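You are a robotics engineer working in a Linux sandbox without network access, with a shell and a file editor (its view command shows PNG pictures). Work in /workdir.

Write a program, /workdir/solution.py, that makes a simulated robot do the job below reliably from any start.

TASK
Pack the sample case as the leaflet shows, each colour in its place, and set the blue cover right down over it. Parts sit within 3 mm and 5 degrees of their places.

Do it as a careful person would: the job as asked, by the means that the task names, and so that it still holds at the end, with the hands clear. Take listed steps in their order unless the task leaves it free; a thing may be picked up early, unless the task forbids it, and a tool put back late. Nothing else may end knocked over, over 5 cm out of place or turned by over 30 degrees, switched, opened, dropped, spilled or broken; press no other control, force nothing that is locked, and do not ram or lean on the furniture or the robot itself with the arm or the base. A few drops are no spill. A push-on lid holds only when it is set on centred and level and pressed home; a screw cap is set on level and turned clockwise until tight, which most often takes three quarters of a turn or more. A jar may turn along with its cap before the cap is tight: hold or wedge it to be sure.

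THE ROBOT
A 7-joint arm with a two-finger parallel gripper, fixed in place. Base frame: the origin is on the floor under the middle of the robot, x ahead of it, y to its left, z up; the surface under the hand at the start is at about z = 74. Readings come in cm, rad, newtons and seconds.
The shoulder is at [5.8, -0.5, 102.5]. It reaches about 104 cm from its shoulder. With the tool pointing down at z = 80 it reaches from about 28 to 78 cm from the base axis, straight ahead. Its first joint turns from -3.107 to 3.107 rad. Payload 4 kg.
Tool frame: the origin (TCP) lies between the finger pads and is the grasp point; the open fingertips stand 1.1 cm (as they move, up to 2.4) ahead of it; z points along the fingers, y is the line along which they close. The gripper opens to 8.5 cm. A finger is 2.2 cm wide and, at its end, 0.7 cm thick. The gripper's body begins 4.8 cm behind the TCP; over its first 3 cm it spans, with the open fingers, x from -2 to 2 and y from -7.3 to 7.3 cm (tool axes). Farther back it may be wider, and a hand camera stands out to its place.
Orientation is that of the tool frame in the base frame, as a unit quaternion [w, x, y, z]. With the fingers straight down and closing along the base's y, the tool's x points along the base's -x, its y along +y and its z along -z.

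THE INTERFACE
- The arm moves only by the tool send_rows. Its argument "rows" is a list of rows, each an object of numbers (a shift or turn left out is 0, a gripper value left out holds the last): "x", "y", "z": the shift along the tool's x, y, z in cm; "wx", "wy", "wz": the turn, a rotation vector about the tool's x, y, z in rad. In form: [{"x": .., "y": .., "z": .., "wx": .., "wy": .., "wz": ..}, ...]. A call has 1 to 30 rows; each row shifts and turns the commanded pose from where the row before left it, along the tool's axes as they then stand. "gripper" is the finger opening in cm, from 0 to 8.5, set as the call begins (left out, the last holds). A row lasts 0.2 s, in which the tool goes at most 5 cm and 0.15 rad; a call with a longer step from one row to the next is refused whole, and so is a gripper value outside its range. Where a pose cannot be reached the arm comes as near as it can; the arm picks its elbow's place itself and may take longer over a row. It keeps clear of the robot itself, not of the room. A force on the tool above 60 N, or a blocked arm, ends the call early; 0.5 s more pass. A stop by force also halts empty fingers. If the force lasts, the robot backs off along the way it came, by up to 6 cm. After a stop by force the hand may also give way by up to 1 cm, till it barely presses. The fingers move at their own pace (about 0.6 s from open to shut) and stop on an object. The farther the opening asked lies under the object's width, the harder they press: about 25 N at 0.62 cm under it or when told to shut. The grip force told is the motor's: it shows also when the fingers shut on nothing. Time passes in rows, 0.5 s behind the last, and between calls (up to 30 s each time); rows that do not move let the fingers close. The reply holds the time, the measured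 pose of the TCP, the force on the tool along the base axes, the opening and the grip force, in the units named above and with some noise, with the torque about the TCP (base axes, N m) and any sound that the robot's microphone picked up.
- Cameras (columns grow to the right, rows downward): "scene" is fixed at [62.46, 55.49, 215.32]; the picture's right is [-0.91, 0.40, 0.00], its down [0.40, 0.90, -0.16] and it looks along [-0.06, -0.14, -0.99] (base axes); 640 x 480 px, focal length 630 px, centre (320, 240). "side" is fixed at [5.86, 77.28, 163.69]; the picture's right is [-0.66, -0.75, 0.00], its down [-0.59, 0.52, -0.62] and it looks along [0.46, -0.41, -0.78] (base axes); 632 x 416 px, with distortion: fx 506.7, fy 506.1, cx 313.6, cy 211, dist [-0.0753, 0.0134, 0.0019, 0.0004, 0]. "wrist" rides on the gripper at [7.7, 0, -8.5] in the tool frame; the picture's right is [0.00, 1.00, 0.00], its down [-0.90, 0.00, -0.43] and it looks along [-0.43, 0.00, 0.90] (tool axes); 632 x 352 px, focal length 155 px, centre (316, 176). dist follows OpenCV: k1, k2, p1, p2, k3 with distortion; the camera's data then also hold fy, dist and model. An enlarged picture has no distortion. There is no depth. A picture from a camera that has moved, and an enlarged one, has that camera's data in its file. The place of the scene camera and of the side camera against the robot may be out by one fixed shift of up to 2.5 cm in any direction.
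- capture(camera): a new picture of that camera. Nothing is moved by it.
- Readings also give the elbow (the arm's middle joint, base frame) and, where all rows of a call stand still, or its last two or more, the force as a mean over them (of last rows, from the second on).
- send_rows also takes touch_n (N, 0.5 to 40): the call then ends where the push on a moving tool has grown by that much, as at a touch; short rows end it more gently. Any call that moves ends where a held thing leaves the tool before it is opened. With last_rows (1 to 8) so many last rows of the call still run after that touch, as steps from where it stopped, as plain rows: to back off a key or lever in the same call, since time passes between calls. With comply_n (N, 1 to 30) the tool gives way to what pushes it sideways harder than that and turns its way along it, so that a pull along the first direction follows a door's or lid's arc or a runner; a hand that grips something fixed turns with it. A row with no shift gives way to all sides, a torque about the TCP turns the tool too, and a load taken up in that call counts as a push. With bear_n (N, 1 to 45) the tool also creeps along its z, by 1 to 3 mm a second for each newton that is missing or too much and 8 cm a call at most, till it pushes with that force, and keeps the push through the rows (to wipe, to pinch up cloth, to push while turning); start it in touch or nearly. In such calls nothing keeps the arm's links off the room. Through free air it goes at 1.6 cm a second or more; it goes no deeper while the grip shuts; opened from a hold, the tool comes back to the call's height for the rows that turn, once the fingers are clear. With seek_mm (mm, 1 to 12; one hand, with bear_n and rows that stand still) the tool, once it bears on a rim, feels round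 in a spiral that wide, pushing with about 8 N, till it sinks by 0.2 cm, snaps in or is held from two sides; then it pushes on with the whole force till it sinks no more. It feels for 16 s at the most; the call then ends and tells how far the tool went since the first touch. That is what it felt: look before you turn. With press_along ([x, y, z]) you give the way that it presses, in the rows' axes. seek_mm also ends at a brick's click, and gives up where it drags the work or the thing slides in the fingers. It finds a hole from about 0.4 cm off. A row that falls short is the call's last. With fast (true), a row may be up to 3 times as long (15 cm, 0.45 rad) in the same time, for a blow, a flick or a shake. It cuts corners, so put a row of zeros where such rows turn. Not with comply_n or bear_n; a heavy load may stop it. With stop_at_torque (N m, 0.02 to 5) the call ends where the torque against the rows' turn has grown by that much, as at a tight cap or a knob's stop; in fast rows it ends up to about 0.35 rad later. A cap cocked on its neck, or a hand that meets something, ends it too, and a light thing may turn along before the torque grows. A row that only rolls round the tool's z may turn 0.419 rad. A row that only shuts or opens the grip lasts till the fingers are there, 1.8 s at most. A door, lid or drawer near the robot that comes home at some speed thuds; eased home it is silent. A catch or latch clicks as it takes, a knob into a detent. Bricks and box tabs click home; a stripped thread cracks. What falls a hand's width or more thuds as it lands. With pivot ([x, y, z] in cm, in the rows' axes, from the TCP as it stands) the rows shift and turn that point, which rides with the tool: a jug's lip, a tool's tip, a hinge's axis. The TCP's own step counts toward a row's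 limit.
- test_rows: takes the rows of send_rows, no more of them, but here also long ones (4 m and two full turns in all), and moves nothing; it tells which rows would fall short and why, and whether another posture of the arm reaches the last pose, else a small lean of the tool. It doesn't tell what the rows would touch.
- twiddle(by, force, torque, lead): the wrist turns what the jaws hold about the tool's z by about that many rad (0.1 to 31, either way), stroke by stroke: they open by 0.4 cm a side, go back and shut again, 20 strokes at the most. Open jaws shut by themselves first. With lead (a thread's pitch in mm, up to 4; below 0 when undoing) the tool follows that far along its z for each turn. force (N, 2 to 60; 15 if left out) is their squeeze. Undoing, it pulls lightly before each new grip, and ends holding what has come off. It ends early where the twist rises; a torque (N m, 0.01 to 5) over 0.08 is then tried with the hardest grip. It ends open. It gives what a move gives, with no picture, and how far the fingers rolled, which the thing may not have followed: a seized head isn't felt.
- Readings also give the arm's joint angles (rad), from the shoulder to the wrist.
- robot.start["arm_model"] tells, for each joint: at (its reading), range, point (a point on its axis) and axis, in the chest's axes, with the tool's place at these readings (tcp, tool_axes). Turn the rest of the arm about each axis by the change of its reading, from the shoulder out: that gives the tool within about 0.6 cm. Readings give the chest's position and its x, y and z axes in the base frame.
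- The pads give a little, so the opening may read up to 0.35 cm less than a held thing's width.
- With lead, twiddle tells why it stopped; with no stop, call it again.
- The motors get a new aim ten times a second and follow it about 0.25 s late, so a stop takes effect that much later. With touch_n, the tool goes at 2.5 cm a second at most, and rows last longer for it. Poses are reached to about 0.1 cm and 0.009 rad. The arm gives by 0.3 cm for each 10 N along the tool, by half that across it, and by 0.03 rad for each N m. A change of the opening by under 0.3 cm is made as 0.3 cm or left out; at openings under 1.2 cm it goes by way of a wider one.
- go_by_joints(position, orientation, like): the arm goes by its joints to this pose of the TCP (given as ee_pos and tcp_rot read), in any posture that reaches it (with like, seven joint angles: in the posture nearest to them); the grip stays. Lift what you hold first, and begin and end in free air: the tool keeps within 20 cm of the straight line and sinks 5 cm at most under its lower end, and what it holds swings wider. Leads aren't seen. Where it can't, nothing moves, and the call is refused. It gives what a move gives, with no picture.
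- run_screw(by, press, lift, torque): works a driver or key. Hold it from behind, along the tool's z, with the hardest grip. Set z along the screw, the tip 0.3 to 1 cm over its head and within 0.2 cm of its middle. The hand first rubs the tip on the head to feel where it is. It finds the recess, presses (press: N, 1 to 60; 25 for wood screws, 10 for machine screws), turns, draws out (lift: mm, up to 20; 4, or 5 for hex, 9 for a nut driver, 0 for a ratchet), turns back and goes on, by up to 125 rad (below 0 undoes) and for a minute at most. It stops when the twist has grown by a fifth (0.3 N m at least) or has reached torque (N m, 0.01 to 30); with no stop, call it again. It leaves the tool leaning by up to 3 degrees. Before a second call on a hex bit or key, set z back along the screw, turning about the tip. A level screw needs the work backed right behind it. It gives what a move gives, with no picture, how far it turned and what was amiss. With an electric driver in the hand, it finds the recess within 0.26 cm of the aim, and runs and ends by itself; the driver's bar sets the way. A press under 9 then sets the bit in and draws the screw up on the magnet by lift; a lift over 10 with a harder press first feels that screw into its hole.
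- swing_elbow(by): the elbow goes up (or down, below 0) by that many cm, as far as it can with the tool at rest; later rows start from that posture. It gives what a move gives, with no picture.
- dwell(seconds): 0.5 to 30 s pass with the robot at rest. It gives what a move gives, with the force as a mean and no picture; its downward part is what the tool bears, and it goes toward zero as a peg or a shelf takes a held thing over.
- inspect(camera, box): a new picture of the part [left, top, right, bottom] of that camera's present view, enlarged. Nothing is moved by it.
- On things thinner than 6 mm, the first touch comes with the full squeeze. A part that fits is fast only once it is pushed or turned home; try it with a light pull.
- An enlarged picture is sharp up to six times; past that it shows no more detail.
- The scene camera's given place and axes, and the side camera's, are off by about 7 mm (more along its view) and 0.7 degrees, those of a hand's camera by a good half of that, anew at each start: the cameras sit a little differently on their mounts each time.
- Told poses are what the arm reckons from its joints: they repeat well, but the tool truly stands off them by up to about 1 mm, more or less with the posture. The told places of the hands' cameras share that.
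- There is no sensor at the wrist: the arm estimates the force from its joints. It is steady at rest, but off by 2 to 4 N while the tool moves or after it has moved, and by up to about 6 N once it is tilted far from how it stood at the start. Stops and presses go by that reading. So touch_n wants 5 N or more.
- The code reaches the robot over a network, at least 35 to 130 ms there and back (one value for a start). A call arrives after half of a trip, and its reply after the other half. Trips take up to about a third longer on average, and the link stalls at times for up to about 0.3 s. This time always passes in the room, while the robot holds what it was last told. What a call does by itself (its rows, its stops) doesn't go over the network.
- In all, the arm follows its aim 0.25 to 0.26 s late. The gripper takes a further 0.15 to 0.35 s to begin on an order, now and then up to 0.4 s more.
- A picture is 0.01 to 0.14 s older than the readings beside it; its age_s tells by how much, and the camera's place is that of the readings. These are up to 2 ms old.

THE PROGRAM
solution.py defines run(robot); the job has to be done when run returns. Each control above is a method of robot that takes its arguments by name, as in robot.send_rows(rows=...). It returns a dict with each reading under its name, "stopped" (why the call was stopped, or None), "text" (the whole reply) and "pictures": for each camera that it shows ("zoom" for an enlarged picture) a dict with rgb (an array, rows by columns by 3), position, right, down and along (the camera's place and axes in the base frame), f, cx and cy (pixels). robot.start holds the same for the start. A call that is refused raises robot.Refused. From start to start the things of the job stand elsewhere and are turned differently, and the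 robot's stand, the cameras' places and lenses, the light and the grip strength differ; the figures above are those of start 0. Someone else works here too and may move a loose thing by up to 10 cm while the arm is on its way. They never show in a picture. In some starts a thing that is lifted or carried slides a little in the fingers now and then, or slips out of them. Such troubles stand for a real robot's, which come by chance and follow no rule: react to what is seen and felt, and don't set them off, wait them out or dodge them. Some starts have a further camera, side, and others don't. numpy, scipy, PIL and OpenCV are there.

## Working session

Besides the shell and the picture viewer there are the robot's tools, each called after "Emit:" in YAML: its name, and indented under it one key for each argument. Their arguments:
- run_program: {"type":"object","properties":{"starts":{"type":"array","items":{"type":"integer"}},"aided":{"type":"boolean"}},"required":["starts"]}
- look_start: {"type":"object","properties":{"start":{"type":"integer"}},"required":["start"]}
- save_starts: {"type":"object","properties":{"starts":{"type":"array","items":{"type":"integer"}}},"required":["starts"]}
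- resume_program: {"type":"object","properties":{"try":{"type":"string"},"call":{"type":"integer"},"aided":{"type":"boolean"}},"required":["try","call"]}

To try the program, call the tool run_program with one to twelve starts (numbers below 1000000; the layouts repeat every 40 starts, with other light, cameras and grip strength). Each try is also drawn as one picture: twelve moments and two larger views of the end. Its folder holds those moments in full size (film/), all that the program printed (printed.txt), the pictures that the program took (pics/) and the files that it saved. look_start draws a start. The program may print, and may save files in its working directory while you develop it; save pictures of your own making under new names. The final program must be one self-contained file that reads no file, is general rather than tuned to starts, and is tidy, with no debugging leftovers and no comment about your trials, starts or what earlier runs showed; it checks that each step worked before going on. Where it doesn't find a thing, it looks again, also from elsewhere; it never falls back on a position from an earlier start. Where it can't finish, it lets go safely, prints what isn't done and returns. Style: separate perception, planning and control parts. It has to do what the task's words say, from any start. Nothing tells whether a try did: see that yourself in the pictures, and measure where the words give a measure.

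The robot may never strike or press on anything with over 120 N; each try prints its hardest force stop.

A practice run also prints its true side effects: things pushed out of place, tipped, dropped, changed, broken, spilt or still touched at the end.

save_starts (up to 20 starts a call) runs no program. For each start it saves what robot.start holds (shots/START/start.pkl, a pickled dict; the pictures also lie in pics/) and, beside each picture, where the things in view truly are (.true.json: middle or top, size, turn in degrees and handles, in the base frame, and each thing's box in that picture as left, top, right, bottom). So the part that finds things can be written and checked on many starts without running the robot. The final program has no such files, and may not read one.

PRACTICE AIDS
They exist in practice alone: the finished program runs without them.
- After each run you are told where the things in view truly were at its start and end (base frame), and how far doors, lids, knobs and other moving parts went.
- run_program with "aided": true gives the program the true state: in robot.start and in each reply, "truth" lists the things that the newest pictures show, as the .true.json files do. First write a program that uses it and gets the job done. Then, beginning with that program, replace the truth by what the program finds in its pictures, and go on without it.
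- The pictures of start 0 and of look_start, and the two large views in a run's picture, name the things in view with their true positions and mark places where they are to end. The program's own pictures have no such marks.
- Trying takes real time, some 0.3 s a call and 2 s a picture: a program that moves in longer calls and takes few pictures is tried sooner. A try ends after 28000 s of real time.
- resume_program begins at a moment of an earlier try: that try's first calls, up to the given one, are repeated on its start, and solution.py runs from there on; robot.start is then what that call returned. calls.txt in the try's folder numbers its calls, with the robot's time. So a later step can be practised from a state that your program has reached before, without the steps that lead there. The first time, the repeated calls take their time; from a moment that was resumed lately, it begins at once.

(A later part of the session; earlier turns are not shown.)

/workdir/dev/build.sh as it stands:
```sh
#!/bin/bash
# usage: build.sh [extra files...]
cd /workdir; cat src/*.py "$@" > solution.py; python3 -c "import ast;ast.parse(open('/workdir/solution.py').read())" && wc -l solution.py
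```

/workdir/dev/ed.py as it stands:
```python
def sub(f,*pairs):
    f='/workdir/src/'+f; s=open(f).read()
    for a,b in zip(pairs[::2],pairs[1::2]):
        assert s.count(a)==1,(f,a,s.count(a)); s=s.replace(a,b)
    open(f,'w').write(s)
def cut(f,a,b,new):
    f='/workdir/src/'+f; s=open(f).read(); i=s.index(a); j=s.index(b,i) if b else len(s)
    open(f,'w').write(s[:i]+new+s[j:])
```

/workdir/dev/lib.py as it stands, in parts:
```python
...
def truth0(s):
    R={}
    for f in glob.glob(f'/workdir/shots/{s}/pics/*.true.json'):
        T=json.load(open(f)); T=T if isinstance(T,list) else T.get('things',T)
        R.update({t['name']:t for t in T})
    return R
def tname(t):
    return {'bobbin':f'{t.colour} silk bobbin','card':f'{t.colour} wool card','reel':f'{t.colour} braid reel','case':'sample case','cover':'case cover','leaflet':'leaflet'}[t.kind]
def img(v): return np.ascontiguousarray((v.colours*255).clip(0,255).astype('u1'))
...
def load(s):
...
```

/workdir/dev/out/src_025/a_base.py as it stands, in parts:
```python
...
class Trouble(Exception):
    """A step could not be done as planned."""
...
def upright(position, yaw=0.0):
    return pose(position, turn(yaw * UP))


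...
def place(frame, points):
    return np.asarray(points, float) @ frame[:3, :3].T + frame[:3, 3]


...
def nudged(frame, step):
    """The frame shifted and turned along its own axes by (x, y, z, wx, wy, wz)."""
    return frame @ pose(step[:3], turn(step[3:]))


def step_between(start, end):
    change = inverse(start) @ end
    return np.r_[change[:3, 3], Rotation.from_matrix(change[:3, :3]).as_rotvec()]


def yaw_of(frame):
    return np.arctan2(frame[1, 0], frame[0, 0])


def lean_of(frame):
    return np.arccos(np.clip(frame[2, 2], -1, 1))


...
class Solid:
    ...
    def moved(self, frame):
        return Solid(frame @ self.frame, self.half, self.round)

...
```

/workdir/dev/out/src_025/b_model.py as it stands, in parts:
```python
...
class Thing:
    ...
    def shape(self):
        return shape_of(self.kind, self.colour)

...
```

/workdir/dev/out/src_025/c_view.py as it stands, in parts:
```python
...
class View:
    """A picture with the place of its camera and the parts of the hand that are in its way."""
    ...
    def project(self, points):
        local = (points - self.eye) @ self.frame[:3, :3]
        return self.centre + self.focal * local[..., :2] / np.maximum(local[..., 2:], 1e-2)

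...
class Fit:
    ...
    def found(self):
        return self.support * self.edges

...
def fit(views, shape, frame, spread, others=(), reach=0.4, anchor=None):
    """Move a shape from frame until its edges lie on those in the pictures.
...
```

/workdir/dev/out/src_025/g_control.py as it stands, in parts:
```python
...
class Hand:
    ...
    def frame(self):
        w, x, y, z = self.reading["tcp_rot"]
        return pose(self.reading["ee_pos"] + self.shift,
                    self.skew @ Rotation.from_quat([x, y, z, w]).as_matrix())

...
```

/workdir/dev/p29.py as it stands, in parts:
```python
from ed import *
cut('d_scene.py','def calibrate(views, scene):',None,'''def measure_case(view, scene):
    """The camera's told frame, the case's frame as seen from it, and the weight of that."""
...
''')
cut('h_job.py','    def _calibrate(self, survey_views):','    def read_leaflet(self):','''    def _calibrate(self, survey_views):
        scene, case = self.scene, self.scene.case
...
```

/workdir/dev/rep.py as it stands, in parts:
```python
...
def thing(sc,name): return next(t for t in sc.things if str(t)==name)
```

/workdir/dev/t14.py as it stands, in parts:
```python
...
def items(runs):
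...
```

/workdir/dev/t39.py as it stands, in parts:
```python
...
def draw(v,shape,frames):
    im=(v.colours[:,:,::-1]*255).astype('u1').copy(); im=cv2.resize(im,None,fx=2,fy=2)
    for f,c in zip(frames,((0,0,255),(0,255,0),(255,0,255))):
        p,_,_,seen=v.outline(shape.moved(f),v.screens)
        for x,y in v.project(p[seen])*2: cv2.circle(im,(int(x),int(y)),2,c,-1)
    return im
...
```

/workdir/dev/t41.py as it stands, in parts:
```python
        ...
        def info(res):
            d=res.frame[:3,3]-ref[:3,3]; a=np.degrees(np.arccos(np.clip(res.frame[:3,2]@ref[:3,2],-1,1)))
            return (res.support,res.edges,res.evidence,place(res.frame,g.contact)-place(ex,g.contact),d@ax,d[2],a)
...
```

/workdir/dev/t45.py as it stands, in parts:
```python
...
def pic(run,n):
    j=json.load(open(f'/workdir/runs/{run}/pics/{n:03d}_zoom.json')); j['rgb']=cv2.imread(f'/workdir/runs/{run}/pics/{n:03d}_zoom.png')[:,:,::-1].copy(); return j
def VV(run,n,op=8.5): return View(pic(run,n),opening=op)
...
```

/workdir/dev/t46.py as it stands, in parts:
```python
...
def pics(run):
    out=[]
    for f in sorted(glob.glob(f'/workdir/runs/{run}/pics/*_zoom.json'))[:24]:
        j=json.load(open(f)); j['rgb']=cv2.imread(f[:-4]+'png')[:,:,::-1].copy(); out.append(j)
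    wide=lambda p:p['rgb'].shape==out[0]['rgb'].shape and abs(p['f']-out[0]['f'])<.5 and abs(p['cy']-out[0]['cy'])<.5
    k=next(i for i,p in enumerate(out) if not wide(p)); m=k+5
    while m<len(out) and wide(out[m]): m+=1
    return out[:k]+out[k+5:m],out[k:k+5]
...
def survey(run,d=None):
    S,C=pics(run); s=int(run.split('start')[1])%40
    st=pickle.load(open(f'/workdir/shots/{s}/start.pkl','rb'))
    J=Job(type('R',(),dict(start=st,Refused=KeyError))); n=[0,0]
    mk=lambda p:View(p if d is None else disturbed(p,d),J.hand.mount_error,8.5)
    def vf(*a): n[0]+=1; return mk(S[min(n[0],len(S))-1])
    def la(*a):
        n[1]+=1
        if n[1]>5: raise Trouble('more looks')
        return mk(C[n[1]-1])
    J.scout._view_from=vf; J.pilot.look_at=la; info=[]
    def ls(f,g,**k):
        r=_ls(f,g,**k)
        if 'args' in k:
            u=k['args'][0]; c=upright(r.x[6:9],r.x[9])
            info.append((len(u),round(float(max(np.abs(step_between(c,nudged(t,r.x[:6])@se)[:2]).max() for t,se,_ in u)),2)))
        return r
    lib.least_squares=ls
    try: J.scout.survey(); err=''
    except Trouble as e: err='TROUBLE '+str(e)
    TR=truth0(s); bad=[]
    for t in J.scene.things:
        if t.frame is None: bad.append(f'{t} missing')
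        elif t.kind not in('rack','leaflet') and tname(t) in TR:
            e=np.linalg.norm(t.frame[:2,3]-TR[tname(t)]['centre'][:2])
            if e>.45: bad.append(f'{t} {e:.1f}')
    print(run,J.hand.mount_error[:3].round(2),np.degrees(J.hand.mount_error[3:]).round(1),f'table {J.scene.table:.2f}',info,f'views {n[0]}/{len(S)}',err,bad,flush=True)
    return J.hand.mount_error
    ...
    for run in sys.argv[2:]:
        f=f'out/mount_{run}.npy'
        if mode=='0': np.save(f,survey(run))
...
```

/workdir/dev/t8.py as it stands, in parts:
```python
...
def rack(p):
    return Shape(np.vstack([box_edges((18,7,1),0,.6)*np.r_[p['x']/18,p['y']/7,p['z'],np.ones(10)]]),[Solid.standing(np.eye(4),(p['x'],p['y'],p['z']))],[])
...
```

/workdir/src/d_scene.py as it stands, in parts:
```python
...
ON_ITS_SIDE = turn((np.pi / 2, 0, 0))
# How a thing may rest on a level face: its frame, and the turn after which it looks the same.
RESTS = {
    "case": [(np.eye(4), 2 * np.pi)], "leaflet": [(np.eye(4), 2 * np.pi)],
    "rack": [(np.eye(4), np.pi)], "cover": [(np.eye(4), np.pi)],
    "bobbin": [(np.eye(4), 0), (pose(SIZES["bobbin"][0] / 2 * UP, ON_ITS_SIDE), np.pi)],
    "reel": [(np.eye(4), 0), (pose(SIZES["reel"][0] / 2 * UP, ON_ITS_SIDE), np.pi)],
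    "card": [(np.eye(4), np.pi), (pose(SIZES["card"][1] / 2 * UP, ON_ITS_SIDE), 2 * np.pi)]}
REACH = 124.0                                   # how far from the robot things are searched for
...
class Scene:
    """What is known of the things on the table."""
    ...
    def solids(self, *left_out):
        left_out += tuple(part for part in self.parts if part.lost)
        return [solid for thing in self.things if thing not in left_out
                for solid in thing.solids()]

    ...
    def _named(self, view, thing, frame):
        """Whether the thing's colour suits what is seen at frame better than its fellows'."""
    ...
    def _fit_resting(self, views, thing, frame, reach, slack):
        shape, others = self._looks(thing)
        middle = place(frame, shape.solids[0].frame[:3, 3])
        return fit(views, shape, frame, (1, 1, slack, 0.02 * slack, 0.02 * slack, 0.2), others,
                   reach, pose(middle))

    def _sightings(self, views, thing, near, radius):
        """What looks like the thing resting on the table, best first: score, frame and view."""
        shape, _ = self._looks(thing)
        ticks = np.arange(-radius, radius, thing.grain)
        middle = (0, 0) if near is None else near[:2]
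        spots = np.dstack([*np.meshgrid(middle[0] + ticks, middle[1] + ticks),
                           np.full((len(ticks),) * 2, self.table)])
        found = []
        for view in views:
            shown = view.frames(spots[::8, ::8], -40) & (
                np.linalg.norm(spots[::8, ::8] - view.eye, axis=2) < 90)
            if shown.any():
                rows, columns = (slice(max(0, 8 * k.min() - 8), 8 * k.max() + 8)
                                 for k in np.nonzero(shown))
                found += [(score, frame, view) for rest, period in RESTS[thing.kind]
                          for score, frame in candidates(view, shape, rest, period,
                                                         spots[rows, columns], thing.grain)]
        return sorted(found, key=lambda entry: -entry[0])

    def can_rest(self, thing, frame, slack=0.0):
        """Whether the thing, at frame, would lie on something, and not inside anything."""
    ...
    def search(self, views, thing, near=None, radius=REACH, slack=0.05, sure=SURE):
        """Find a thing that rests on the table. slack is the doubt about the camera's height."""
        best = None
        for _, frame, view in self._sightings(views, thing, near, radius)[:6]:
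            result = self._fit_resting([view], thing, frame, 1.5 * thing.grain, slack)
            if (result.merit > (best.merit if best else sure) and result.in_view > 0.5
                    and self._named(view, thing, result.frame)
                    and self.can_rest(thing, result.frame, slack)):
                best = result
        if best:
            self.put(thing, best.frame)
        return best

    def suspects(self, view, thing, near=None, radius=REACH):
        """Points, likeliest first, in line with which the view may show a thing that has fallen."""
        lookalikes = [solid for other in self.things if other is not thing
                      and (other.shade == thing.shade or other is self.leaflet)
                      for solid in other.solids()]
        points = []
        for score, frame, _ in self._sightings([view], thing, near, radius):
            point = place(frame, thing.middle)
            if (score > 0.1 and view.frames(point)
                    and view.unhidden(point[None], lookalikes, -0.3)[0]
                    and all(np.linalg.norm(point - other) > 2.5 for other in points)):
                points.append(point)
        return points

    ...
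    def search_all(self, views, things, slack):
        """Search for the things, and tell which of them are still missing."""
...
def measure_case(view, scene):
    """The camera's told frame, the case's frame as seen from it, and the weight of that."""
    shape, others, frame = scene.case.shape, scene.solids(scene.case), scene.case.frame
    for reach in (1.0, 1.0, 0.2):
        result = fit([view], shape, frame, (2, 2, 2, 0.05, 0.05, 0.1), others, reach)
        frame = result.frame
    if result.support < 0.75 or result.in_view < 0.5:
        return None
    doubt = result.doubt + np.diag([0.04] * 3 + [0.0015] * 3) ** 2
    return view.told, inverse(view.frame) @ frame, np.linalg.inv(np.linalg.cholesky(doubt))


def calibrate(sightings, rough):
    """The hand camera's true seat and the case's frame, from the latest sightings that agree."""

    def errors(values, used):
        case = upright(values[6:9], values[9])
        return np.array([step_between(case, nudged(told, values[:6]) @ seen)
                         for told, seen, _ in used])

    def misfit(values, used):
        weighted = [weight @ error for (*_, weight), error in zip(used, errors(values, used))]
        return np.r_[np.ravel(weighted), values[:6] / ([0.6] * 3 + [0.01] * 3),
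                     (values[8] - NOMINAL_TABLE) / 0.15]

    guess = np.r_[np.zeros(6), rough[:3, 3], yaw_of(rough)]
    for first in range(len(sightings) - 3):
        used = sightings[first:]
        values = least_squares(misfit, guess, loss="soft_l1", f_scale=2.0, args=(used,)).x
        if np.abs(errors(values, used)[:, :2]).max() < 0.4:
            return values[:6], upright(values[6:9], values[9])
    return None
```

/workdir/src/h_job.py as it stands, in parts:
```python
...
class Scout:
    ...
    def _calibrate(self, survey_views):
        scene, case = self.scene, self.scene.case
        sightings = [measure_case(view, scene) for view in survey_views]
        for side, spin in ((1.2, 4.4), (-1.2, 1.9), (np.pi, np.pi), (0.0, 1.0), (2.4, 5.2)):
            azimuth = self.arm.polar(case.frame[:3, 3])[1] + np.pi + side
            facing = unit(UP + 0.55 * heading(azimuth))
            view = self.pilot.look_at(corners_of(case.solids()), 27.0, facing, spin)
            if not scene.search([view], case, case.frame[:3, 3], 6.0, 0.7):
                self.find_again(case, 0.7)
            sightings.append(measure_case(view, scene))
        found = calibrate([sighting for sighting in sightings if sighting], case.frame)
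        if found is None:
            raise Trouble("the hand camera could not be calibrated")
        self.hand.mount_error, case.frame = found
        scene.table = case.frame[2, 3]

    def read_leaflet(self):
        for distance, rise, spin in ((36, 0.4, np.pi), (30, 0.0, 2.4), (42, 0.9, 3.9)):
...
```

```bash
cd /workdir/dev && cat > t47.py <<'EOF'
from t46 import *
run=sys.argv[1]; S,C=pics(run); TR=truth0(int(run.split('start')[1])%40)
print(TR['sample case']['centre'],TR['sample case']['yaw'],[(k,v['centre']) for k,v in TR.items() if 'card' in k])
sc=Scene(); views=[View(p,opening=8.5) for p in S]; print([str(t) for t in sc.search_all(views,[sc.leaflet,sc.case,sc.cover,sc.rack],.7)])
for t in (sc.leaflet,sc.case,sc.cover,sc.rack): print(t,None if t.frame is None else (t.frame[:3,3],round(np.degrees(yaw_of(t.frame)),1)))
T=[]
for k,v in enumerate(views+[View(p,opening=8.5) for p in C]):
    if k>=len(views): r=sc.search([v],sc.case,sc.case.frame[:3,3],6,.7); print('search',r and (r.frame[:3,3],round(r.support,2)))
    f=sc.case.frame
    for reach in (1,1,.2): r=fit([v],sc.case.shape,f,(2,2,2,.05,.05,.1),sc.solids(sc.case),reach); f=r.frame
    print(k,f[:3,3],f'{r.support:.2f} {r.in_view:.2f}')
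    im=img(v)[:,:,::-1].copy(); draw(im,v,sc.case.shape.moved(f))
    if sc.rack.frame is not None: draw(im,v,sc.rack.shape.moved(sc.rack.frame),col=(0,0,255))
    s=min(420/im.shape[1],250/im.shape[0]); im=cv2.resize(im,None,fx=s,fy=s,interpolation=cv2.INTER_AREA)
    t=np.zeros((250,420,3),'u1'); t[:im.shape[0],:im.shape[1]]=im[:250,:420]; T.append(t)
while len(T)%4: T.append(T[0]*0)
cv2.imwrite('out/a.png',np.vstack([np.hstack(T[i:i+4]) for i in range(0,len(T),4)]))
EOF
python3 t47.py 026_start2268; python3 t47.py 023_start966; head -30 ../runs/023_start966/printed.txt | cut -c1-220
```

```text
[74.6, 16.9, 76.5] -98.0 [('pink wool card', [65.8, -1.5, 77.3]), ('teal wool card', [56.8, -1.5, 77.3]), ('cream wool card', [70.3, -1.5, 77.3]), ('brown wool card', [61.3, -1.5, 77.3])]
[]
leaflet (array([86.207,  8.864, 74.063]), np.float64(-90.9))
case (array([74.147, 16.543, 74.02 ]), np.float64(-97.7))
cover (array([76.73 , 56.132, 73.881]), np.float64(160.0))
rack (array([62.928, -1.536, 73.973]), np.float64(0.4))
0 [74.433 16.75  74.858] 0.94 0.15
1 [74.089 17.427 74.476] 0.92 0.18
2 [73.993 17.203 73.072] 0.68 0.86
3 [74.133 16.547 74.088] 0.80 0.98
4 [75.497 15.724 73.165] 0.88 0.42
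search (array([74.752, 16.451, 73.774]), np.float64(0.87))
5 [74.749 16.421 73.779] 0.79 1.00
search (array([74.038, 17.124, 73.785]), np.float64(0.88))
6 [74.042 17.13  73.783] 0.88 0.99
search (array([74.054, 16.643, 74.079]), np.float64(0.75))
7 [74.057 16.647 74.082] 0.74 1.00
search (array([74.527, 17.612, 74.259]), np.float64(0.8))
8 [74.519 17.615 74.282] 0.77 1.00
search (array([74.736, 16.42 , 73.769]), np.float64(0.84))
9 [74.736 16.416 73.769] 0.81 0.98
[55.6, 23.0, 76.5] -90.0 [('pink wool card', [55.7, -1.5, 77.3]), ('teal wool card', [46.7, -1.5, 77.3]), ('cream wool card', [60.2, -1.5, 77.3]), ('brown wool card', [51.2, -1.5, 77.3])]
[]
leaflet (array([77.891, 32.645, 73.881]), np.float64(-96.1))
case (array([55.425, 23.267, 73.763]), np.float64(-90.4))
cover (array([57.721, 61.098, 73.648]), np.float64(102.2))
rack (array([53.384, -1.55 , 73.399]), np.float64(-179.6))
0 [55.479 23.266 73.63 ] 0.72 0.90
1 [55.837 23.255 74.067] 0.74 0.50
2 [55.425 23.267 73.763] 0.00 0.00
3 [55.592 23.193 74.696] 0.74 0.40
4 [55.131 23.364 75.296] 0.74 0.34
search (array([55.22 , 23.118, 73.878]), np.float64(0.86))
5 [55.223 23.12  73.881] 0.83 1.00
search (array([55.965, 23.155, 73.883]), np.float64(0.87))
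6 [55.968 23.157 73.884] 0.85 1.00
search (array([55.505, 23.34 , 73.778]), np.float64(0.75))
7 [55.541 23.334 73.806] 0.71 1.00
search (array([55.976, 22.866, 73.856]), np.float64(0.79))
8 [55.972 22.867 73.868] 0.79 1.00
search (array([55.311, 22.825, 73.872]), np.float64(0.77))
9 [55.307 22.825 73.863] 0.77 1.00
Setback: the green bobbin has moved.
The case is packed and covered.
```

View /workdir/dev/out/a.png

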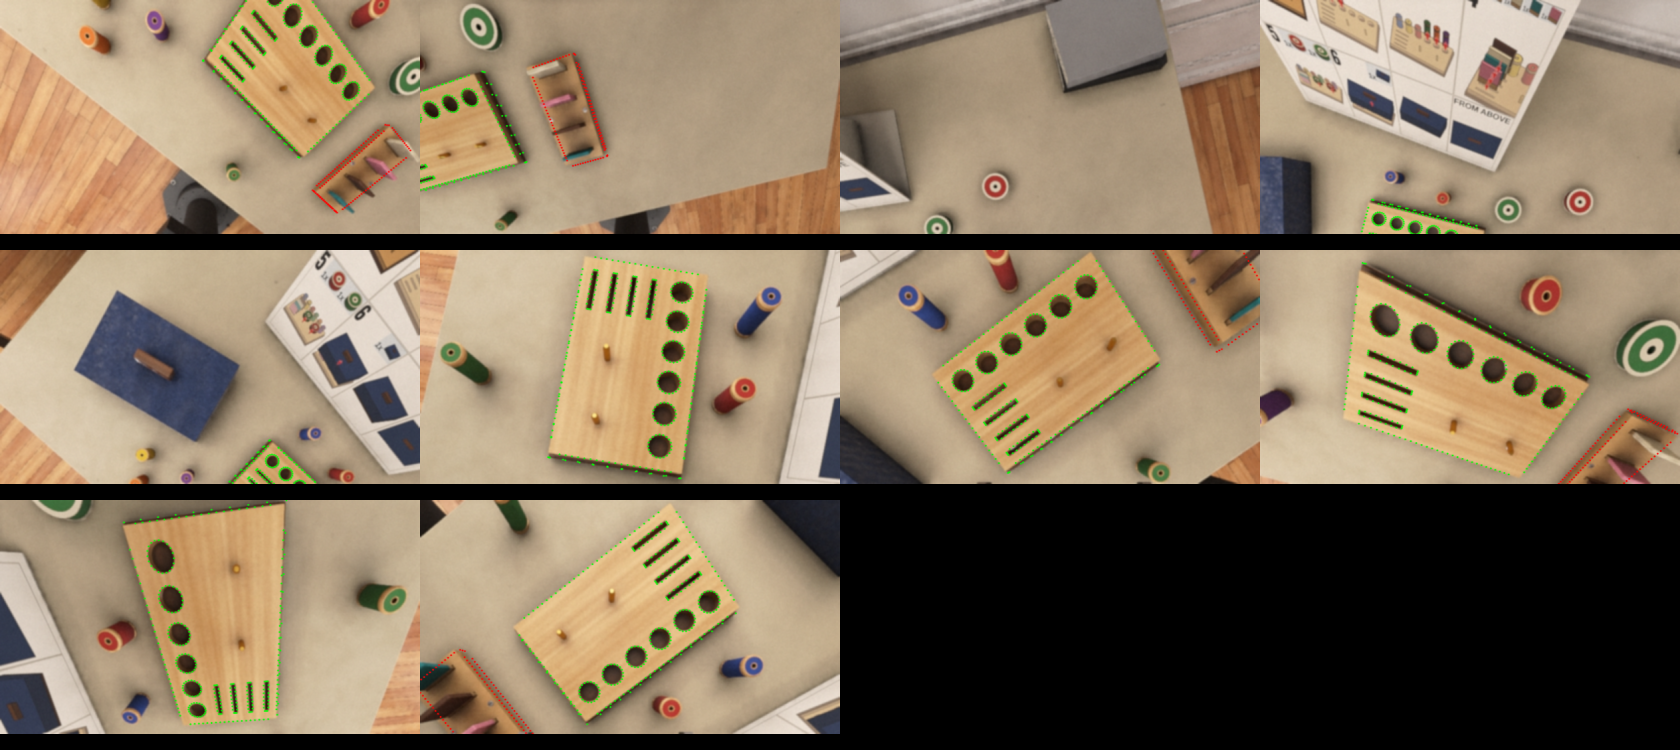

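```bash
cd /workdir/dev && cat > p30.py <<'EOF'
from ed import *
sub('d_scene.py',
'result.support < 0.75 or result.in_view < 0.5','result.support < 0.6 or result.in_view < 0.5',
'from the latest sightings that agree.','from the sightings that agree.',
'''    def errors(values, used):
        case = upright(values[6:9], values[9])
        return np.array([step_between(case, nudged(told, values[:6]) @ seen)
                         for told, seen, _ in used])

    def misfit(values, used):
        weighted = [weight @ error for (*_, weight), error in zip(used, errors(values, used))]
''','''    def errors(values):
        case = upright(values[6:9], values[9])
        return np.array([step_between(case, nudged(told, values[:6]) @ seen)
                         for told, seen, _ in sightings])

    def misfit(values):
        weighted = [weight @ error for (*_, weight), error in zip(sightings, errors(values))]
''',
'''    for first in range(len(sightings) - 3):
        used = sightings[first:]
        values = least_squares(misfit, guess, loss="soft_l1", f_scale=2.0, args=(used,)).x
        if np.abs(errors(values, used)[:, :2]).max() < 0.4:
            return values[:6], upright(values[6:9], values[9])
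    return None
''','''    while len(sightings) >= 4:
        values = least_squares(misfit, guess, loss="soft_l1", f_scale=2.0).x
        gaps = np.linalg.norm(errors(values)[:, :2], axis=1)
        if gaps.max() < 0.7:
            return values[:6], upright(values[6:9], values[9])
        sightings = [sighting for sighting, gap in zip(sightings, gaps) if gap < gaps.max()]
    return None
''')
sub('h_job.py',
'''        found = calibrate([sighting for sighting in sightings if sighting], case.frame)
        if found is None:
            raise Trouble("the hand camera could not be calibrated")
        self.hand.mount_error, case.frame = found
        scene.table = case.frame[2, 3]
''','''        found = calibrate([sighting for sighting in sightings if sighting], case.frame)
        if found is None:
            raise Trouble("the hand camera could not be calibrated")
        case.lost = np.linalg.norm(found[1][:2, 3] - case.frame[:2, 3]) > 3.0
        self.hand.mount_error, case.frame = found
        scene.table = case.frame[2, 3]
''')
EOF
python3 p30.py && python3 - <<'EOF'
s=open('t46.py').read()
a=s.index("        if 'args' in k:"); b=s.index("        return r\n")
s=s[:a]+"""        if k.get('loss')=='soft_l1' and len(g)==10:
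            e=dict(zip(f.__code__.co_freevars,[c.cell_contents for c in f.__closure__]))['errors'](r.x)
            info.append((len(e),round(float(np.linalg.norm(e[:,:2],axis=1).max()),2)))
"""+s[b:]
s=s.replace("if t.frame is None: bad","if t.frame is None or t.lost: bad")
open('t46.py','w').write(s)
EOF
cat > surv.sh <<'EOF'
cd /workdir/dev; R=($(ls ../runs | grep -E "${2:-^02[346]_}")); h=$((${#R[@]}/2))
(OMP_NUM_THREADS=1 python3 t46.py $1 ${R[@]:0:$h} > out/s0.txt 2>&1 & OMP_NUM_THREADS=1 python3 t46.py $1 ${R[@]:$h} > out/s1.txt 2>&1; wait); cat out/s0.txt out/s1.txt
EOF
time bash surv.sh 0
```

```text
023_start259 [ 0.15  0.1  -0.15] [ 0.2  0.3 -0.5] table 74.03 [(7, 0.04)] views 5/5  []
023_start510 [ 0.25 -0.1  -0.33] [ 0.3 -0.1  0.3] table 74.04 [(7, 0.38)] views 5/5  []
023_start761 [ 0.03 -0.49  0.05] [ 0.2 -0.1 -0.3] table 74.02 [(7, 0.12)] views 5/5  []
023_start767 [-0.25  0.25  0.43] [-0.  -0.   0.2] table 74.04 [(7, 0.1)] views 5/5  []
023_start802 [-0.11  0.09  0.25] [-0.  -0.1  0.1] table 74.02 [(8, 0.13)] views 5/5  []
023_start808 [ 0.25 -0.03 -0.44] [-0.2 -0.3 -0.3] table 73.92 [(8, 0.11)] views 5/5  []
023_start843 [ 0.13 -0.12  0.15] [ 0.2  0.  -0. ] table 74.04 [(7, 0.1)] views 5/5  []
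023_start849 [ 0.18 -0.2  -0.5 ] [ 0.1 -0.6  0.3] table 73.99 [(8, 0.22)] views 5/5  []
023_start884 [-0.14  0.25  0.23] [-0.1  0.2  0.1] table 74.12 [(7, 0.11)] views 5/5  []
023_start890 [ 0.19 -0.    0.24] [ 0.2 -0.1  0.1] table 74.03 [(7, 0.17)] views 5/5  []
023_start925 [-0.35 -0.16  0.25] [ 0.4 -0.2 -0.1] table 74.00 [(7, 0.08)] views 5/5  []
023_start966 [ 0.25  0.27 -0.1 ] [ 0.2  0.2 -0.1] table 74.03 [(7, 0.08)] views 5/5  ['green bobbin 32.1']
024_start1011 [-0.03 -0.41 -0.33] [ 0.3 -0.3 -0.2] table 74.03 [(8, 0.22)] views 5/5  []
024_start1052 [-0.16  0.06 -0.27] [-0.2 -0.3  0.2] table 74.02 [(7, 0.12)] views 7/7  []
024_start1093 [-0.02 -0.13 -0.62] [-0.1 -0.1  0. ] table 74.01 [(8, 0.22)] views 5/5  []
024_start1134 [-0.11  0.   -0.57] [-0.1  0.1  0.4] table 74.03 [(7, 0.15)] views 5/5  []
024_start1216 [ 0.1   0.38 -1.35] [ 0.  -0.1 -0.3] table 74.08 [(7, 0.1)] views 5/5  []
024_start1257 [ 0.04 -0.03 -0.43] [-0.   0.2 -0.2] table 74.04 [(7, 0.2)] views 5/5  []
024_start1298 [ 0.14 -0.17 -0.19] [-0.3 -0.1  0.2] table 74.04 [(7, 0.05)] views 5/5  []
024_start1340 [ 0.28 -0.26 -0.36] [-0.3  0.2 -0. ] table 74.05 [(7, 0.12)] views 5/5  []
024_start1381 [ 0.51  0.34 -0.06] [ 0.  -0.1  0.1] table 73.98 [(7, 0.33)] views 5/5  []
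024_start1422 [ 0.02  0.28 -0.6 ] [0.  0.  0.3] table 74.03 [(7, 0.05)] views 5/5  []
024_start1465 [ 0.34 -0.13  0.22] [-0.1 -0.1 -0.2] table 73.96 [(7, 0.17)] views 9/9  []
024_start1506 [0.01 0.1  0.13] [0.2 0.  0.4] table 73.97 [(8, 0.43)] views 5/5  []
026_start2000 [ 0.1  -0.36  0.29] [0.  0.2 0.3] table 73.98 [(7, 0.11)] views 5/5  []
026_start2055 [ 0.17 -0.05  0.06] [-0.2 -0.2 -0.1] table 73.94 [(7, 0.09)] views 5/5  []
026_start2099 [0.4  0.81 0.51] [ 0.3 -0.5  0.2] table 74.06 [(7, 0.05)] views 5/5  []
026_start2143 [-0.2   0.1   0.39] [-0.2 -0.1  0. ] table 74.03 [(7, 0.25)] views 5/5  []
026_start2184 [ 0.49  0.11 -0.67] [ 0.1 -0.3  0. ] table 74.02 [(7, 0.06)] views 5/5  []
026_start2227 [-0.2  -0.12  0.07] [-0.4 -0.1  0.2] table 74.00 [(8, 0.29)] views 5/5  []
026_start2268 [-0.12 -0.54 -0.18] [ 0.1 -0.2  0.1] table 74.02 [(7, 0.42)] views 5/5  ['red reel 45.4']
026_start2309 [-0.41 -0.15  0.37] [-0.2 -0.4 -0.2] table 74.01 [(7, 0.05)] views 5/5  []
026_start2350 [-0.16  0.05 -0.47] [-0.1 -0.   0.2] table 74.00 [(7, 0.48)] views 5/5  []
026_start2391 [-0.01 -0.18 -1.13] [0.5 0.2 0.4] table 73.99 [(8, 0.08)] views 9/14  []
026_start2432 [0.09 0.18 0.1 ] [-0.1  0.4 -0.2] table 73.97 [(7, 0.18)] views 5/5  []
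026_start2473 [-0.06 -0.13 -0.13] [-0.2  0.1 -0.2] table 74.03 [(7, 0.08)] views 8/8  []
real	5m10.138s
user	10m3.748s
sys	0m2.884s
```

```bash
cd /workdir/dev && cat > t48.py <<'EOF'
from t46 import *
T=[]
for run,name in (('023_start966','green bobbin'),('026_start2268','red reel')):
    S,C=pics(run); TR=truth0(int(run.split('start')[1])%40); m=np.load(f'out/mount_{run}.npy')
    sc=Scene(); views=[View(p,m,8.5) for p in S]; sc.search_all(views,[sc.leaflet,sc.case,sc.cover,sc.rack],.05)
    k=[str(t) for t in sc.parts].index(name); t=sc.parts[k]; sc.search_all(views,sc.parts[:k],.05)
    print(name,TR[tname(t)]['centre'])
    for score,frame,v in sc._sightings(views,t,None,REACH)[:8]:
        r=sc._fit_resting([v],t,frame,1.5*t.grain,.05)
        print(views.index(v),f'{score:.2f}',r.frame[:3,3].round(1),f'lean {lean_of(r.frame):.1f} merit {r.merit:.2f} sup {r.support:.2f} col {r.colour:.2f} inview {r.in_view:.2f} n {r.edges}',sc._named(v,t,r.frame),sc.can_rest(t,r.frame,.05))
        im=img(v)[:,:,::-1].copy(); c=v.project(place(r.frame,t.middle)).astype(int); im=cv2.resize(im,None,fx=2,fy=2); draw(im,v,t.shape.moved(r.frame),k=2)
        im=cv2.copyMakeBorder(im,200,200,200,200,0); x,y=np.clip(2*c+200,100,np.array(im.shape[1::-1])-100); T.append(im[y-100:y+100,x-100:x+100])
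    while len(T)%8: T.append(T[0]*0)
cv2.imwrite('out/a.png',np.vstack([np.hstack(T[i:i+8]) for i in range(0,len(T),8)]))
EOF
python3 t48.py
```

```text
green bobbin [37.0, 19.5, 76.6]
1 0.41 [37.  19.5 74. ] lean 0.0 merit 0.45 sup 0.60 col 0.58 inview 1.00 n 109 True True
0 0.35 [37.  19.2 74. ] lean 0.0 merit 0.55 sup 0.63 col 0.75 inview 1.00 n 108 True True
1 0.31 [67.   9.  75.3] lean 1.6 merit 0.39 sup 0.55 col 0.50 inview 1.00 n 65 True True
1 0.30 [66.7  8.1 75.3] lean 1.6 merit 0.43 sup 0.54 col 0.64 inview 0.96 n 46 True True
3 0.29 [66.6  7.1 75.3] lean 1.6 merit 0.53 sup 0.67 col 0.62 inview 1.00 n 48 True True
1 0.29 [35.3 23.2 75.3] lean 1.6 merit 0.35 sup 0.55 col 0.41 inview 1.00 n 104 True True
3 0.27 [66.1  6.2 75.3] lean 1.6 merit 0.38 sup 0.63 col 0.36 inview 1.00 n 59 True True
0 0.27 [66.8  5.5 75.3] lean 1.6 merit 0.41 sup 0.62 col 0.44 inview 0.97 n 56 True True
red reel [76.0, -8.3, 75.0]
2 0.54 [76.  -8.3 74. ] lean 0.0 merit 0.70 sup 0.70 col 1.00 inview 1.00 n 109 True True
3 0.54 [76.1 -8.3 74. ] lean 0.0 merit 0.67 sup 0.77 col 0.75 inview 1.00 n 92 True True
3 0.39 [75.9 -7.7 76.7] lean 1.6 merit 0.44 sup 0.55 col 0.66 inview 1.00 n 97 True True
4 0.32 [82.  36.5 76.7] lean 1.6 merit 0.42 sup 0.64 col 0.50 inview 0.53 n 33 True True
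4 0.29 [82.2 36.6 76.7] lean 1.6 merit 0.25 sup 0.41 col 0.50 inview 0.47 n 32 True True
3 0.26 [75.4 -5.9 76.7] lean 1.6 merit 0.33 sup 0.45 col 0.55 inview 1.00 n 96 True True
3 0.24 [81.8 38.8 76.7] lean 1.6 merit 0.30 sup 0.42 col 0.50 inview 0.66 n 33 True True
3 0.21 [80.6 38.  76.7] lean 1.6 merit 0.26 sup 0.56 col 0.21 inview 0.64 n 32 True True
```

View /workdir/dev/out/a.png

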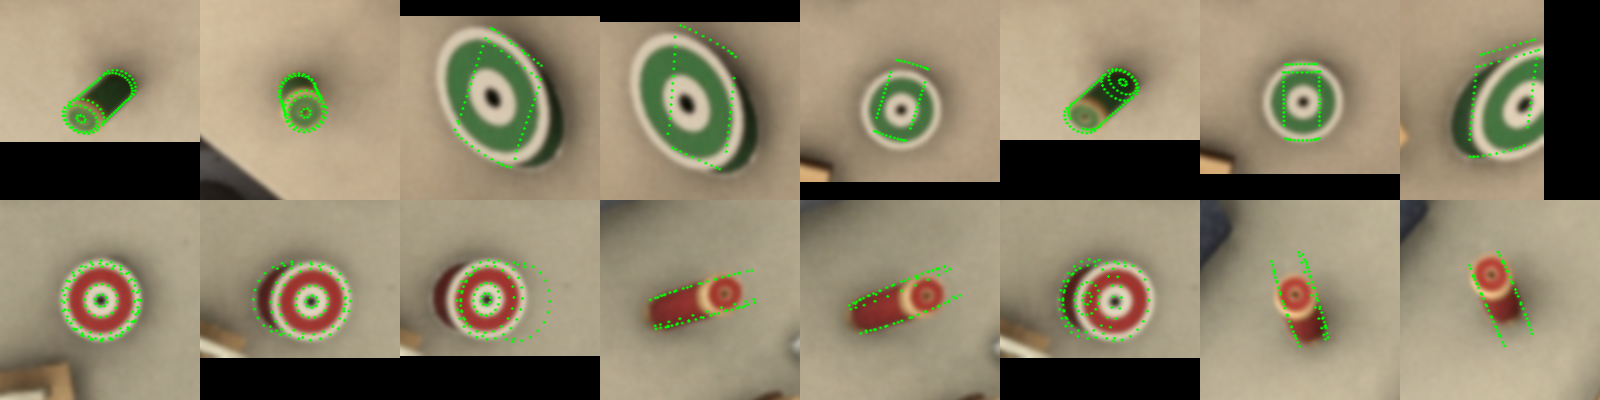

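```bash
cd /workdir/dev && cat > p31.py <<'EOF'
from ed import *
sub('d_scene.py',
'def _sightings(self, views, thing, near, radius):','def _sightings(self, views, thing, rests, near, radius):',
'for rest, period in RESTS[thing.kind]\n                          for score','for rest, period in rests\n                          for score',
'''"""Find a thing that rests on the table. slack is the doubt about the camera's height."""''',
'''"""Find a thing that stands on the table. slack is the doubt about the camera's height."""''',
'self._sightings(views, thing, near, radius)[:6]','self._sightings(views, thing, RESTS[thing.kind][:1], near, radius)[:6]',
'self._sightings([view], thing, near, radius):','self._sightings([view], thing, RESTS[thing.kind], near, radius):',
'# How a thing may rest on a level face: its frame, and the turn after which it looks the same.',
'# How a thing may rest, upright first: its frame, and the turn after which it looks the same.')
EOF
python3 p31.py; grep -n "_sightings" ../src/*.py | awk '{print length($0)": "$0}'; sed -n '/^class Thing/,/^def \|^class [A-SU-Z]/p' ../src/b_model.py | head -50; time bash surv.sh 1
```

```text
82: ../src/d_scene.py:170:    def _sightings(self, views, thing, rests, near, radius):
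123: ../src/d_scene.py:202:        for _, frame, view in self._sightings(views, thing, RESTS[thing.kind][:1], near, radius)[:6]:
117: ../src/d_scene.py:218:        for score, frame, _ in self._sightings([view], thing, RESTS[thing.kind], near, radius):
class Thing:
    kind: str
    colour: str = ""
    frame: np.ndarray = None            # where it was last known to be
    lost: bool = True
    seat: int = None                    # which place of its kind it has in the case
    packed: bool = False

    def __str__(self):
        return f"{self.colour} {self.kind}".strip()

    @property
    def shape(self):
        return shape_of(self.kind, self.colour)

    @property
    def shade(self):
        return self.shape.swatches[0][0]

    @property
    def middle(self):
        return SIZES[self.kind][2] / 2 * UP

    @property
    def grain(self):
        """The step in which it is searched for."""
        return 0.25 if self.colour else 0.6

    def solids(self):
        return [] if self.frame is None else [s.moved(self.frame) for s in self.shape.solids]

    def seat_in_case(self):
        if self.kind == "cover":
            return pose((0, 0, PLINTH[2]))
        spots = {"bobbin": HOLES, "card": SLOTS, "reel": PEGS}[self.kind]
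        return pose((*spots[self.seat], DECK if self.kind == "reel" else PLINTH[2]))


023_start259 [-0.51  0.19  1.24] [-0.4  0.8 -1.1] table 74.04 [(7, 0.03)] views 5/5  []
023_start510 [-0.5  -0.38 -1.28] [0.6 1.  0.6] table 74.03 [(7, 0.38)] views 5/5  []
023_start761 [-0.9   0.55 -1.42] [-0.3 -0.7 -0.5] table 74.01 [(6, 0.1)] views 5/5  []
023_start767 [ 0.26  0.47 -1.63] [ 0.4 -0.  -0.1] table 74.03 [(7, 0.1)] views 5/5  []
023_start802 [0.62 0.57 1.52] [-0.1  0.2 -0.8] table 74.03 [(6, 0.09)] views 5/5  []
023_start808 [-1.77  0.15 -2.15] [ 0.1 -0.8  1.2] table 73.92 [(6, 0.06)] views 14/5  ['red bobbin missing']
023_start843 [-0.06 -0.36  1.39] [-0.6  0.1 -0.5] table 74.05 [(7, 0.1)] views 5/5  []
023_start849 [-0.61  0.98 -2.05] [-0.7  0.3 -0. ] table 73.99 [(8, 0.22)] views 5/5  []
023_start884 [-0.98  1.2   1.9 ] [ 0.4 -0.5  0.3] table 74.12 [(6, 0.11)] views 5/5  []
023_start890 [0.14 1.14 2.01] [1.1 0.2 1.1] table 74.03 [(7, 0.17)] views 5/5  []
023_start925 [0.37 0.47 1.23] [ 0.7 -0.3  0.8] table 74.01 [(7, 0.08)] views 5/5  []
023_start966 [ 2.02 -0.36 -2.1 ] [-0.3  0.4 -0.1] table 74.01 [(6, 0.08)] views 5/5  []
024_start1011 [-0.12  0.19  2.16] [-0.3  0.   0.9] table 74.01 [(7, 0.06)] views 5/5  []
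024_start1052 [ 0.42  0.18 -1.32] [-0.5 -0.2 -0.3] table 74.01 [(7, 0.12)] views 7/7  []
024_start1093 [0.28 0.53 1.32] [-0.3  0.7 -0.4] table 74.03 [(7, 0.05)] views 5/5  []
024_start1134 [-0.76 -0.17 -1.38] [ 0.1  0.2 -0.2] table 74.03 [(7, 0.15)] views 5/5  []
024_start1216 [ 1.04  0.19 -1.95] [-1.1 -0.1 -0.1] table 74.08 [(7, 0.1)] views 5/5  []
024_start1257 [-0.22 -0.75  1.26] [-0.7 -0.1 -0.4] table 74.05 [(7, 0.2)] views 5/5  []
024_start1298 [-1.61  0.49 -2.19] [-0.3  0.8  1.6] table 74.05 [(6, 0.04)] views 5/5  []
024_start1340 [0.52 1.5  1.23] [-1.1  0.2 -0.7] table 74.04 [(6, 0.09)] views 5/5  []
024_start1381 [ 0.04 -0.4  -1.9 ] [ 0.6 -0.3 -0.3] table 73.98 [(7, 0.33)] views 5/5  []
024_start1422 [-0.6  -0.91 -1.65] [ 1.  -0.3 -0.1] table 74.03 [(6, 0.06)] views 5/5  []
024_start1465 [-0.41  0.24  2.18] [-0.1  0.2 -0.2] table 73.97 [(7, 0.16)] views 9/9  []
024_start1506 [ 0.11 -1.34 -1.45] [ 0.2 -0.5  0.2] table 73.97 [(7, 0.42)] views 5/5  []
026_start2000 [ 0.48 -0.33 -1.89] [-0.4  0.2 -0. ] table 73.98 [(7, 0.11)] views 5/5  []
026_start2055 [-0.67  0.39 -1.74] [-0.2  0.9 -1. ] table 73.93 [(7, 0.09)] views 5/5  []
026_start2099 [ 0.62  0.77 -1.58] [ 0.8 -0.4 -0.5] table 74.05 [(7, 0.05)] views 5/5  []
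026_start2143 [0.59 0.19 1.41] [ 0.5 -0.9 -0.5] table 74.03 [(7, 0.25)] views 5/5  []
026_start2184 [-0.28  0.69 -1.48] [ 0.8 -0.4  0.6] table 74.01 [(7, 0.06)] views 5/5  []
026_start2227 [-0.28  0.42 -1.98] [ 1.6 -0.2 -0.2] table 73.99 [(8, 0.29)] views 5/5  []
026_start2268 [0.81 0.36 1.93] [-0.5  0.9  0.3] table 74.03 [(7, 0.42)] views 5/5  []
026_start2309 [-0.45  1.07  2.03] [-0.2  1.6 -0.3] table 74.02 [(7, 3.68), (6, 0.04)] views 5/5  []
026_start2350 [-0.45  0.8   1.85] [ 0.5  0.5 -0.3] table 74.01 [(7, 0.48)] views 5/5  []
026_start2391 [-1.05  1.2  -1.83] [-1.7 -1.3 -0.4] table 73.99 [(6, 0.08)] views 9/14  []
026_start2432 [-0.21 -0.82 -1.88] [1.1 0.1 0.1] table 73.96 [(7, 0.18)] views 5/5  []
026_start2473 [0.53 0.54 1.53] [ 0.1  0.4 -0.3] table 74.03 [(7, 0.07)] views 14/8  ['yellow bobbin missing']
real	4m14.434s
user	8m13.040s
sys	0m3.091s
```

```bash
cd /workdir/dev && cat > p32.py <<'EOF'
from ed import *
sub('d_scene.py',
'''        best = None
        for _, frame, view in self._sightings(views, thing, RESTS[thing.kind][:1], near, radius)[:6]:''',
'''        best, standing = None, RESTS[thing.kind][:1]
        for _, frame, view in self._sightings(views, thing, standing, near, radius)[:6]:''')
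EOF
python3 p32.py; cd ..; dev/build.sh; awk 'length>100{print FILENAME": "FNR}' solution.py; ls runs/026_start2184/pics | grep png | tr '\n' ' ' | sed 's/_zoom.png//g'; ls runs/026_start2184/film
```

```text
2387 solution.py
000_scene.png 000_side.png 000_wrist.png 004 007 011 014 018 022 026 034 038 043 049 050 051 056 067 071 079 085 094 099 105 109 119 123 129 133 142 146 152 157 165 170 175 180 189 193 198 204 212 217 222 226 235 239 246 251 260 264 270 274 283 287 293 296 299 303 312 316 321 326 334 338 344 347 350 368 371 374 377 383 393 396 407 410 413 416 422 426 434 439 444 452 455 459 462 465 468 474 477 480 484 492 502 510 514 521 524 527 530 533 551 554 557 560 565 576 579 589 592 595 598 604 608 616 620 628 631 633 638 641 644 647 650 654 662 667 676 679 00_0s.png
01_52s.png
02_86s.png
03_134s.png
04_188s.png
05_236s.png
06_326s.png
07_422s.png
08_588s.png
09_823s.png
10_914s.png
11_1035s.png
```

View /workdir/runs/026_start2184/film.png

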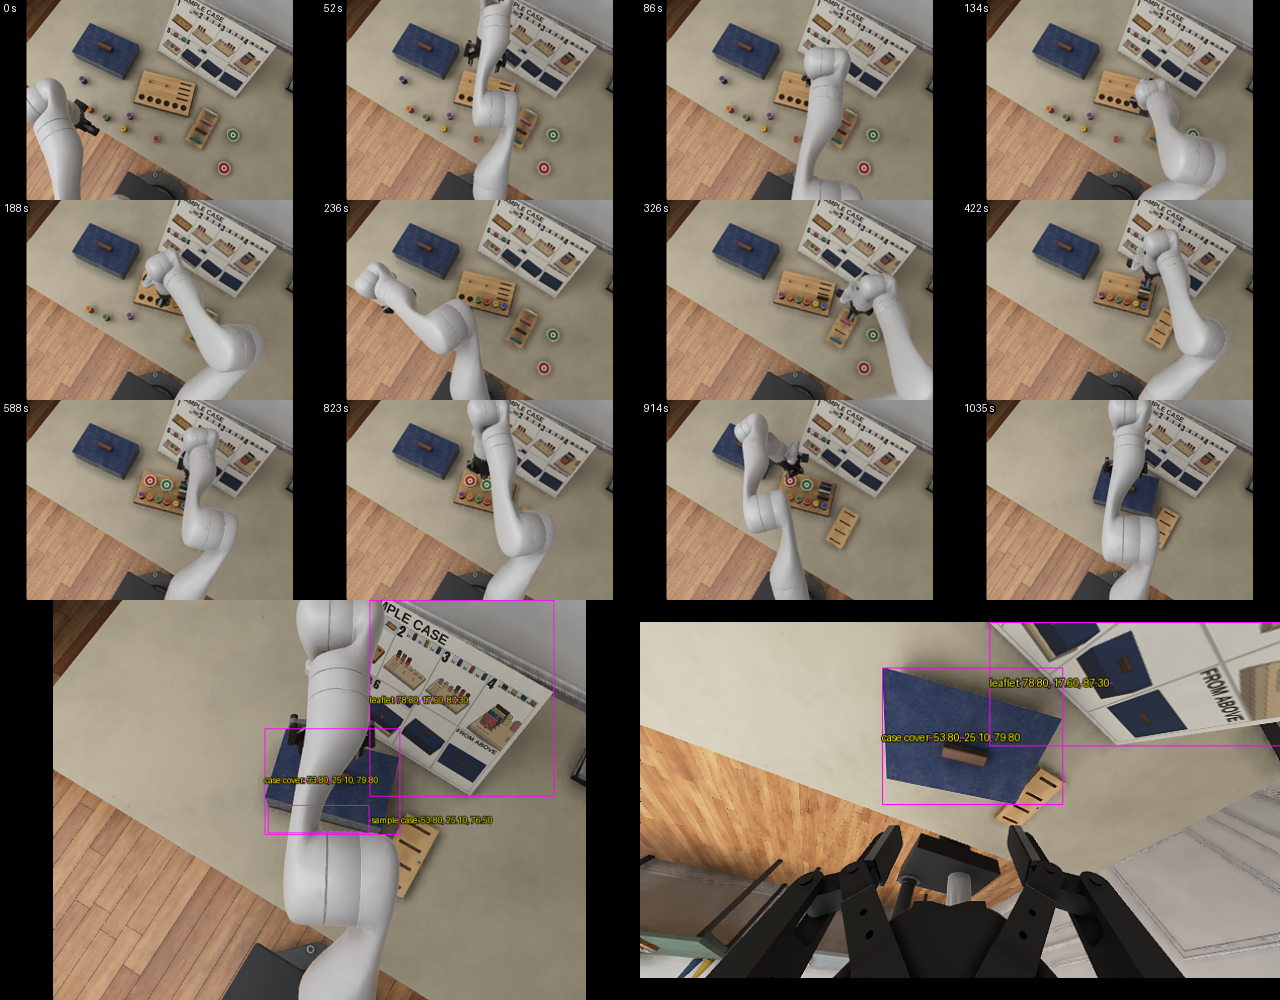

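```bash
cd /workdir && cat > dev/sheet.py <<'EOF'
import glob,cv2,numpy as np,sys
run,a,b=sys.argv[1],int(sys.argv[2]),int(sys.argv[3]); W,H,C=(int(x) for x in (sys.argv[4:7] or (300,200,6)))
T=[]
for f in sorted(glob.glob(f'/workdir/runs/{run}/pics/*_zoom.png')):
    if not a<=int(f[-12:-9])<=b: continue
    im=cv2.imread(f); s=min(W/im.shape[1],H/im.shape[0]); im=cv2.resize(im,None,fx=s,fy=s,interpolation=cv2.INTER_AREA)
    t=np.zeros((H,W,3),'u1'); t[:im.shape[0],:im.shape[1]]=im[:H,:W]; cv2.putText(t,f[-12:-9],(2,14),0,.5,(0,255,255),1); T.append(t)
while len(T)%C: T.append(T[0]*0)
cv2.imwrite('/workdir/dev/out/a.png',np.vstack([np.hstack(T[i:i+C]) for i in range(0,len(T),C)]))
EOF
python3 dev/sheet.py 026_start2184 334 530
```

```text
(no output)
```

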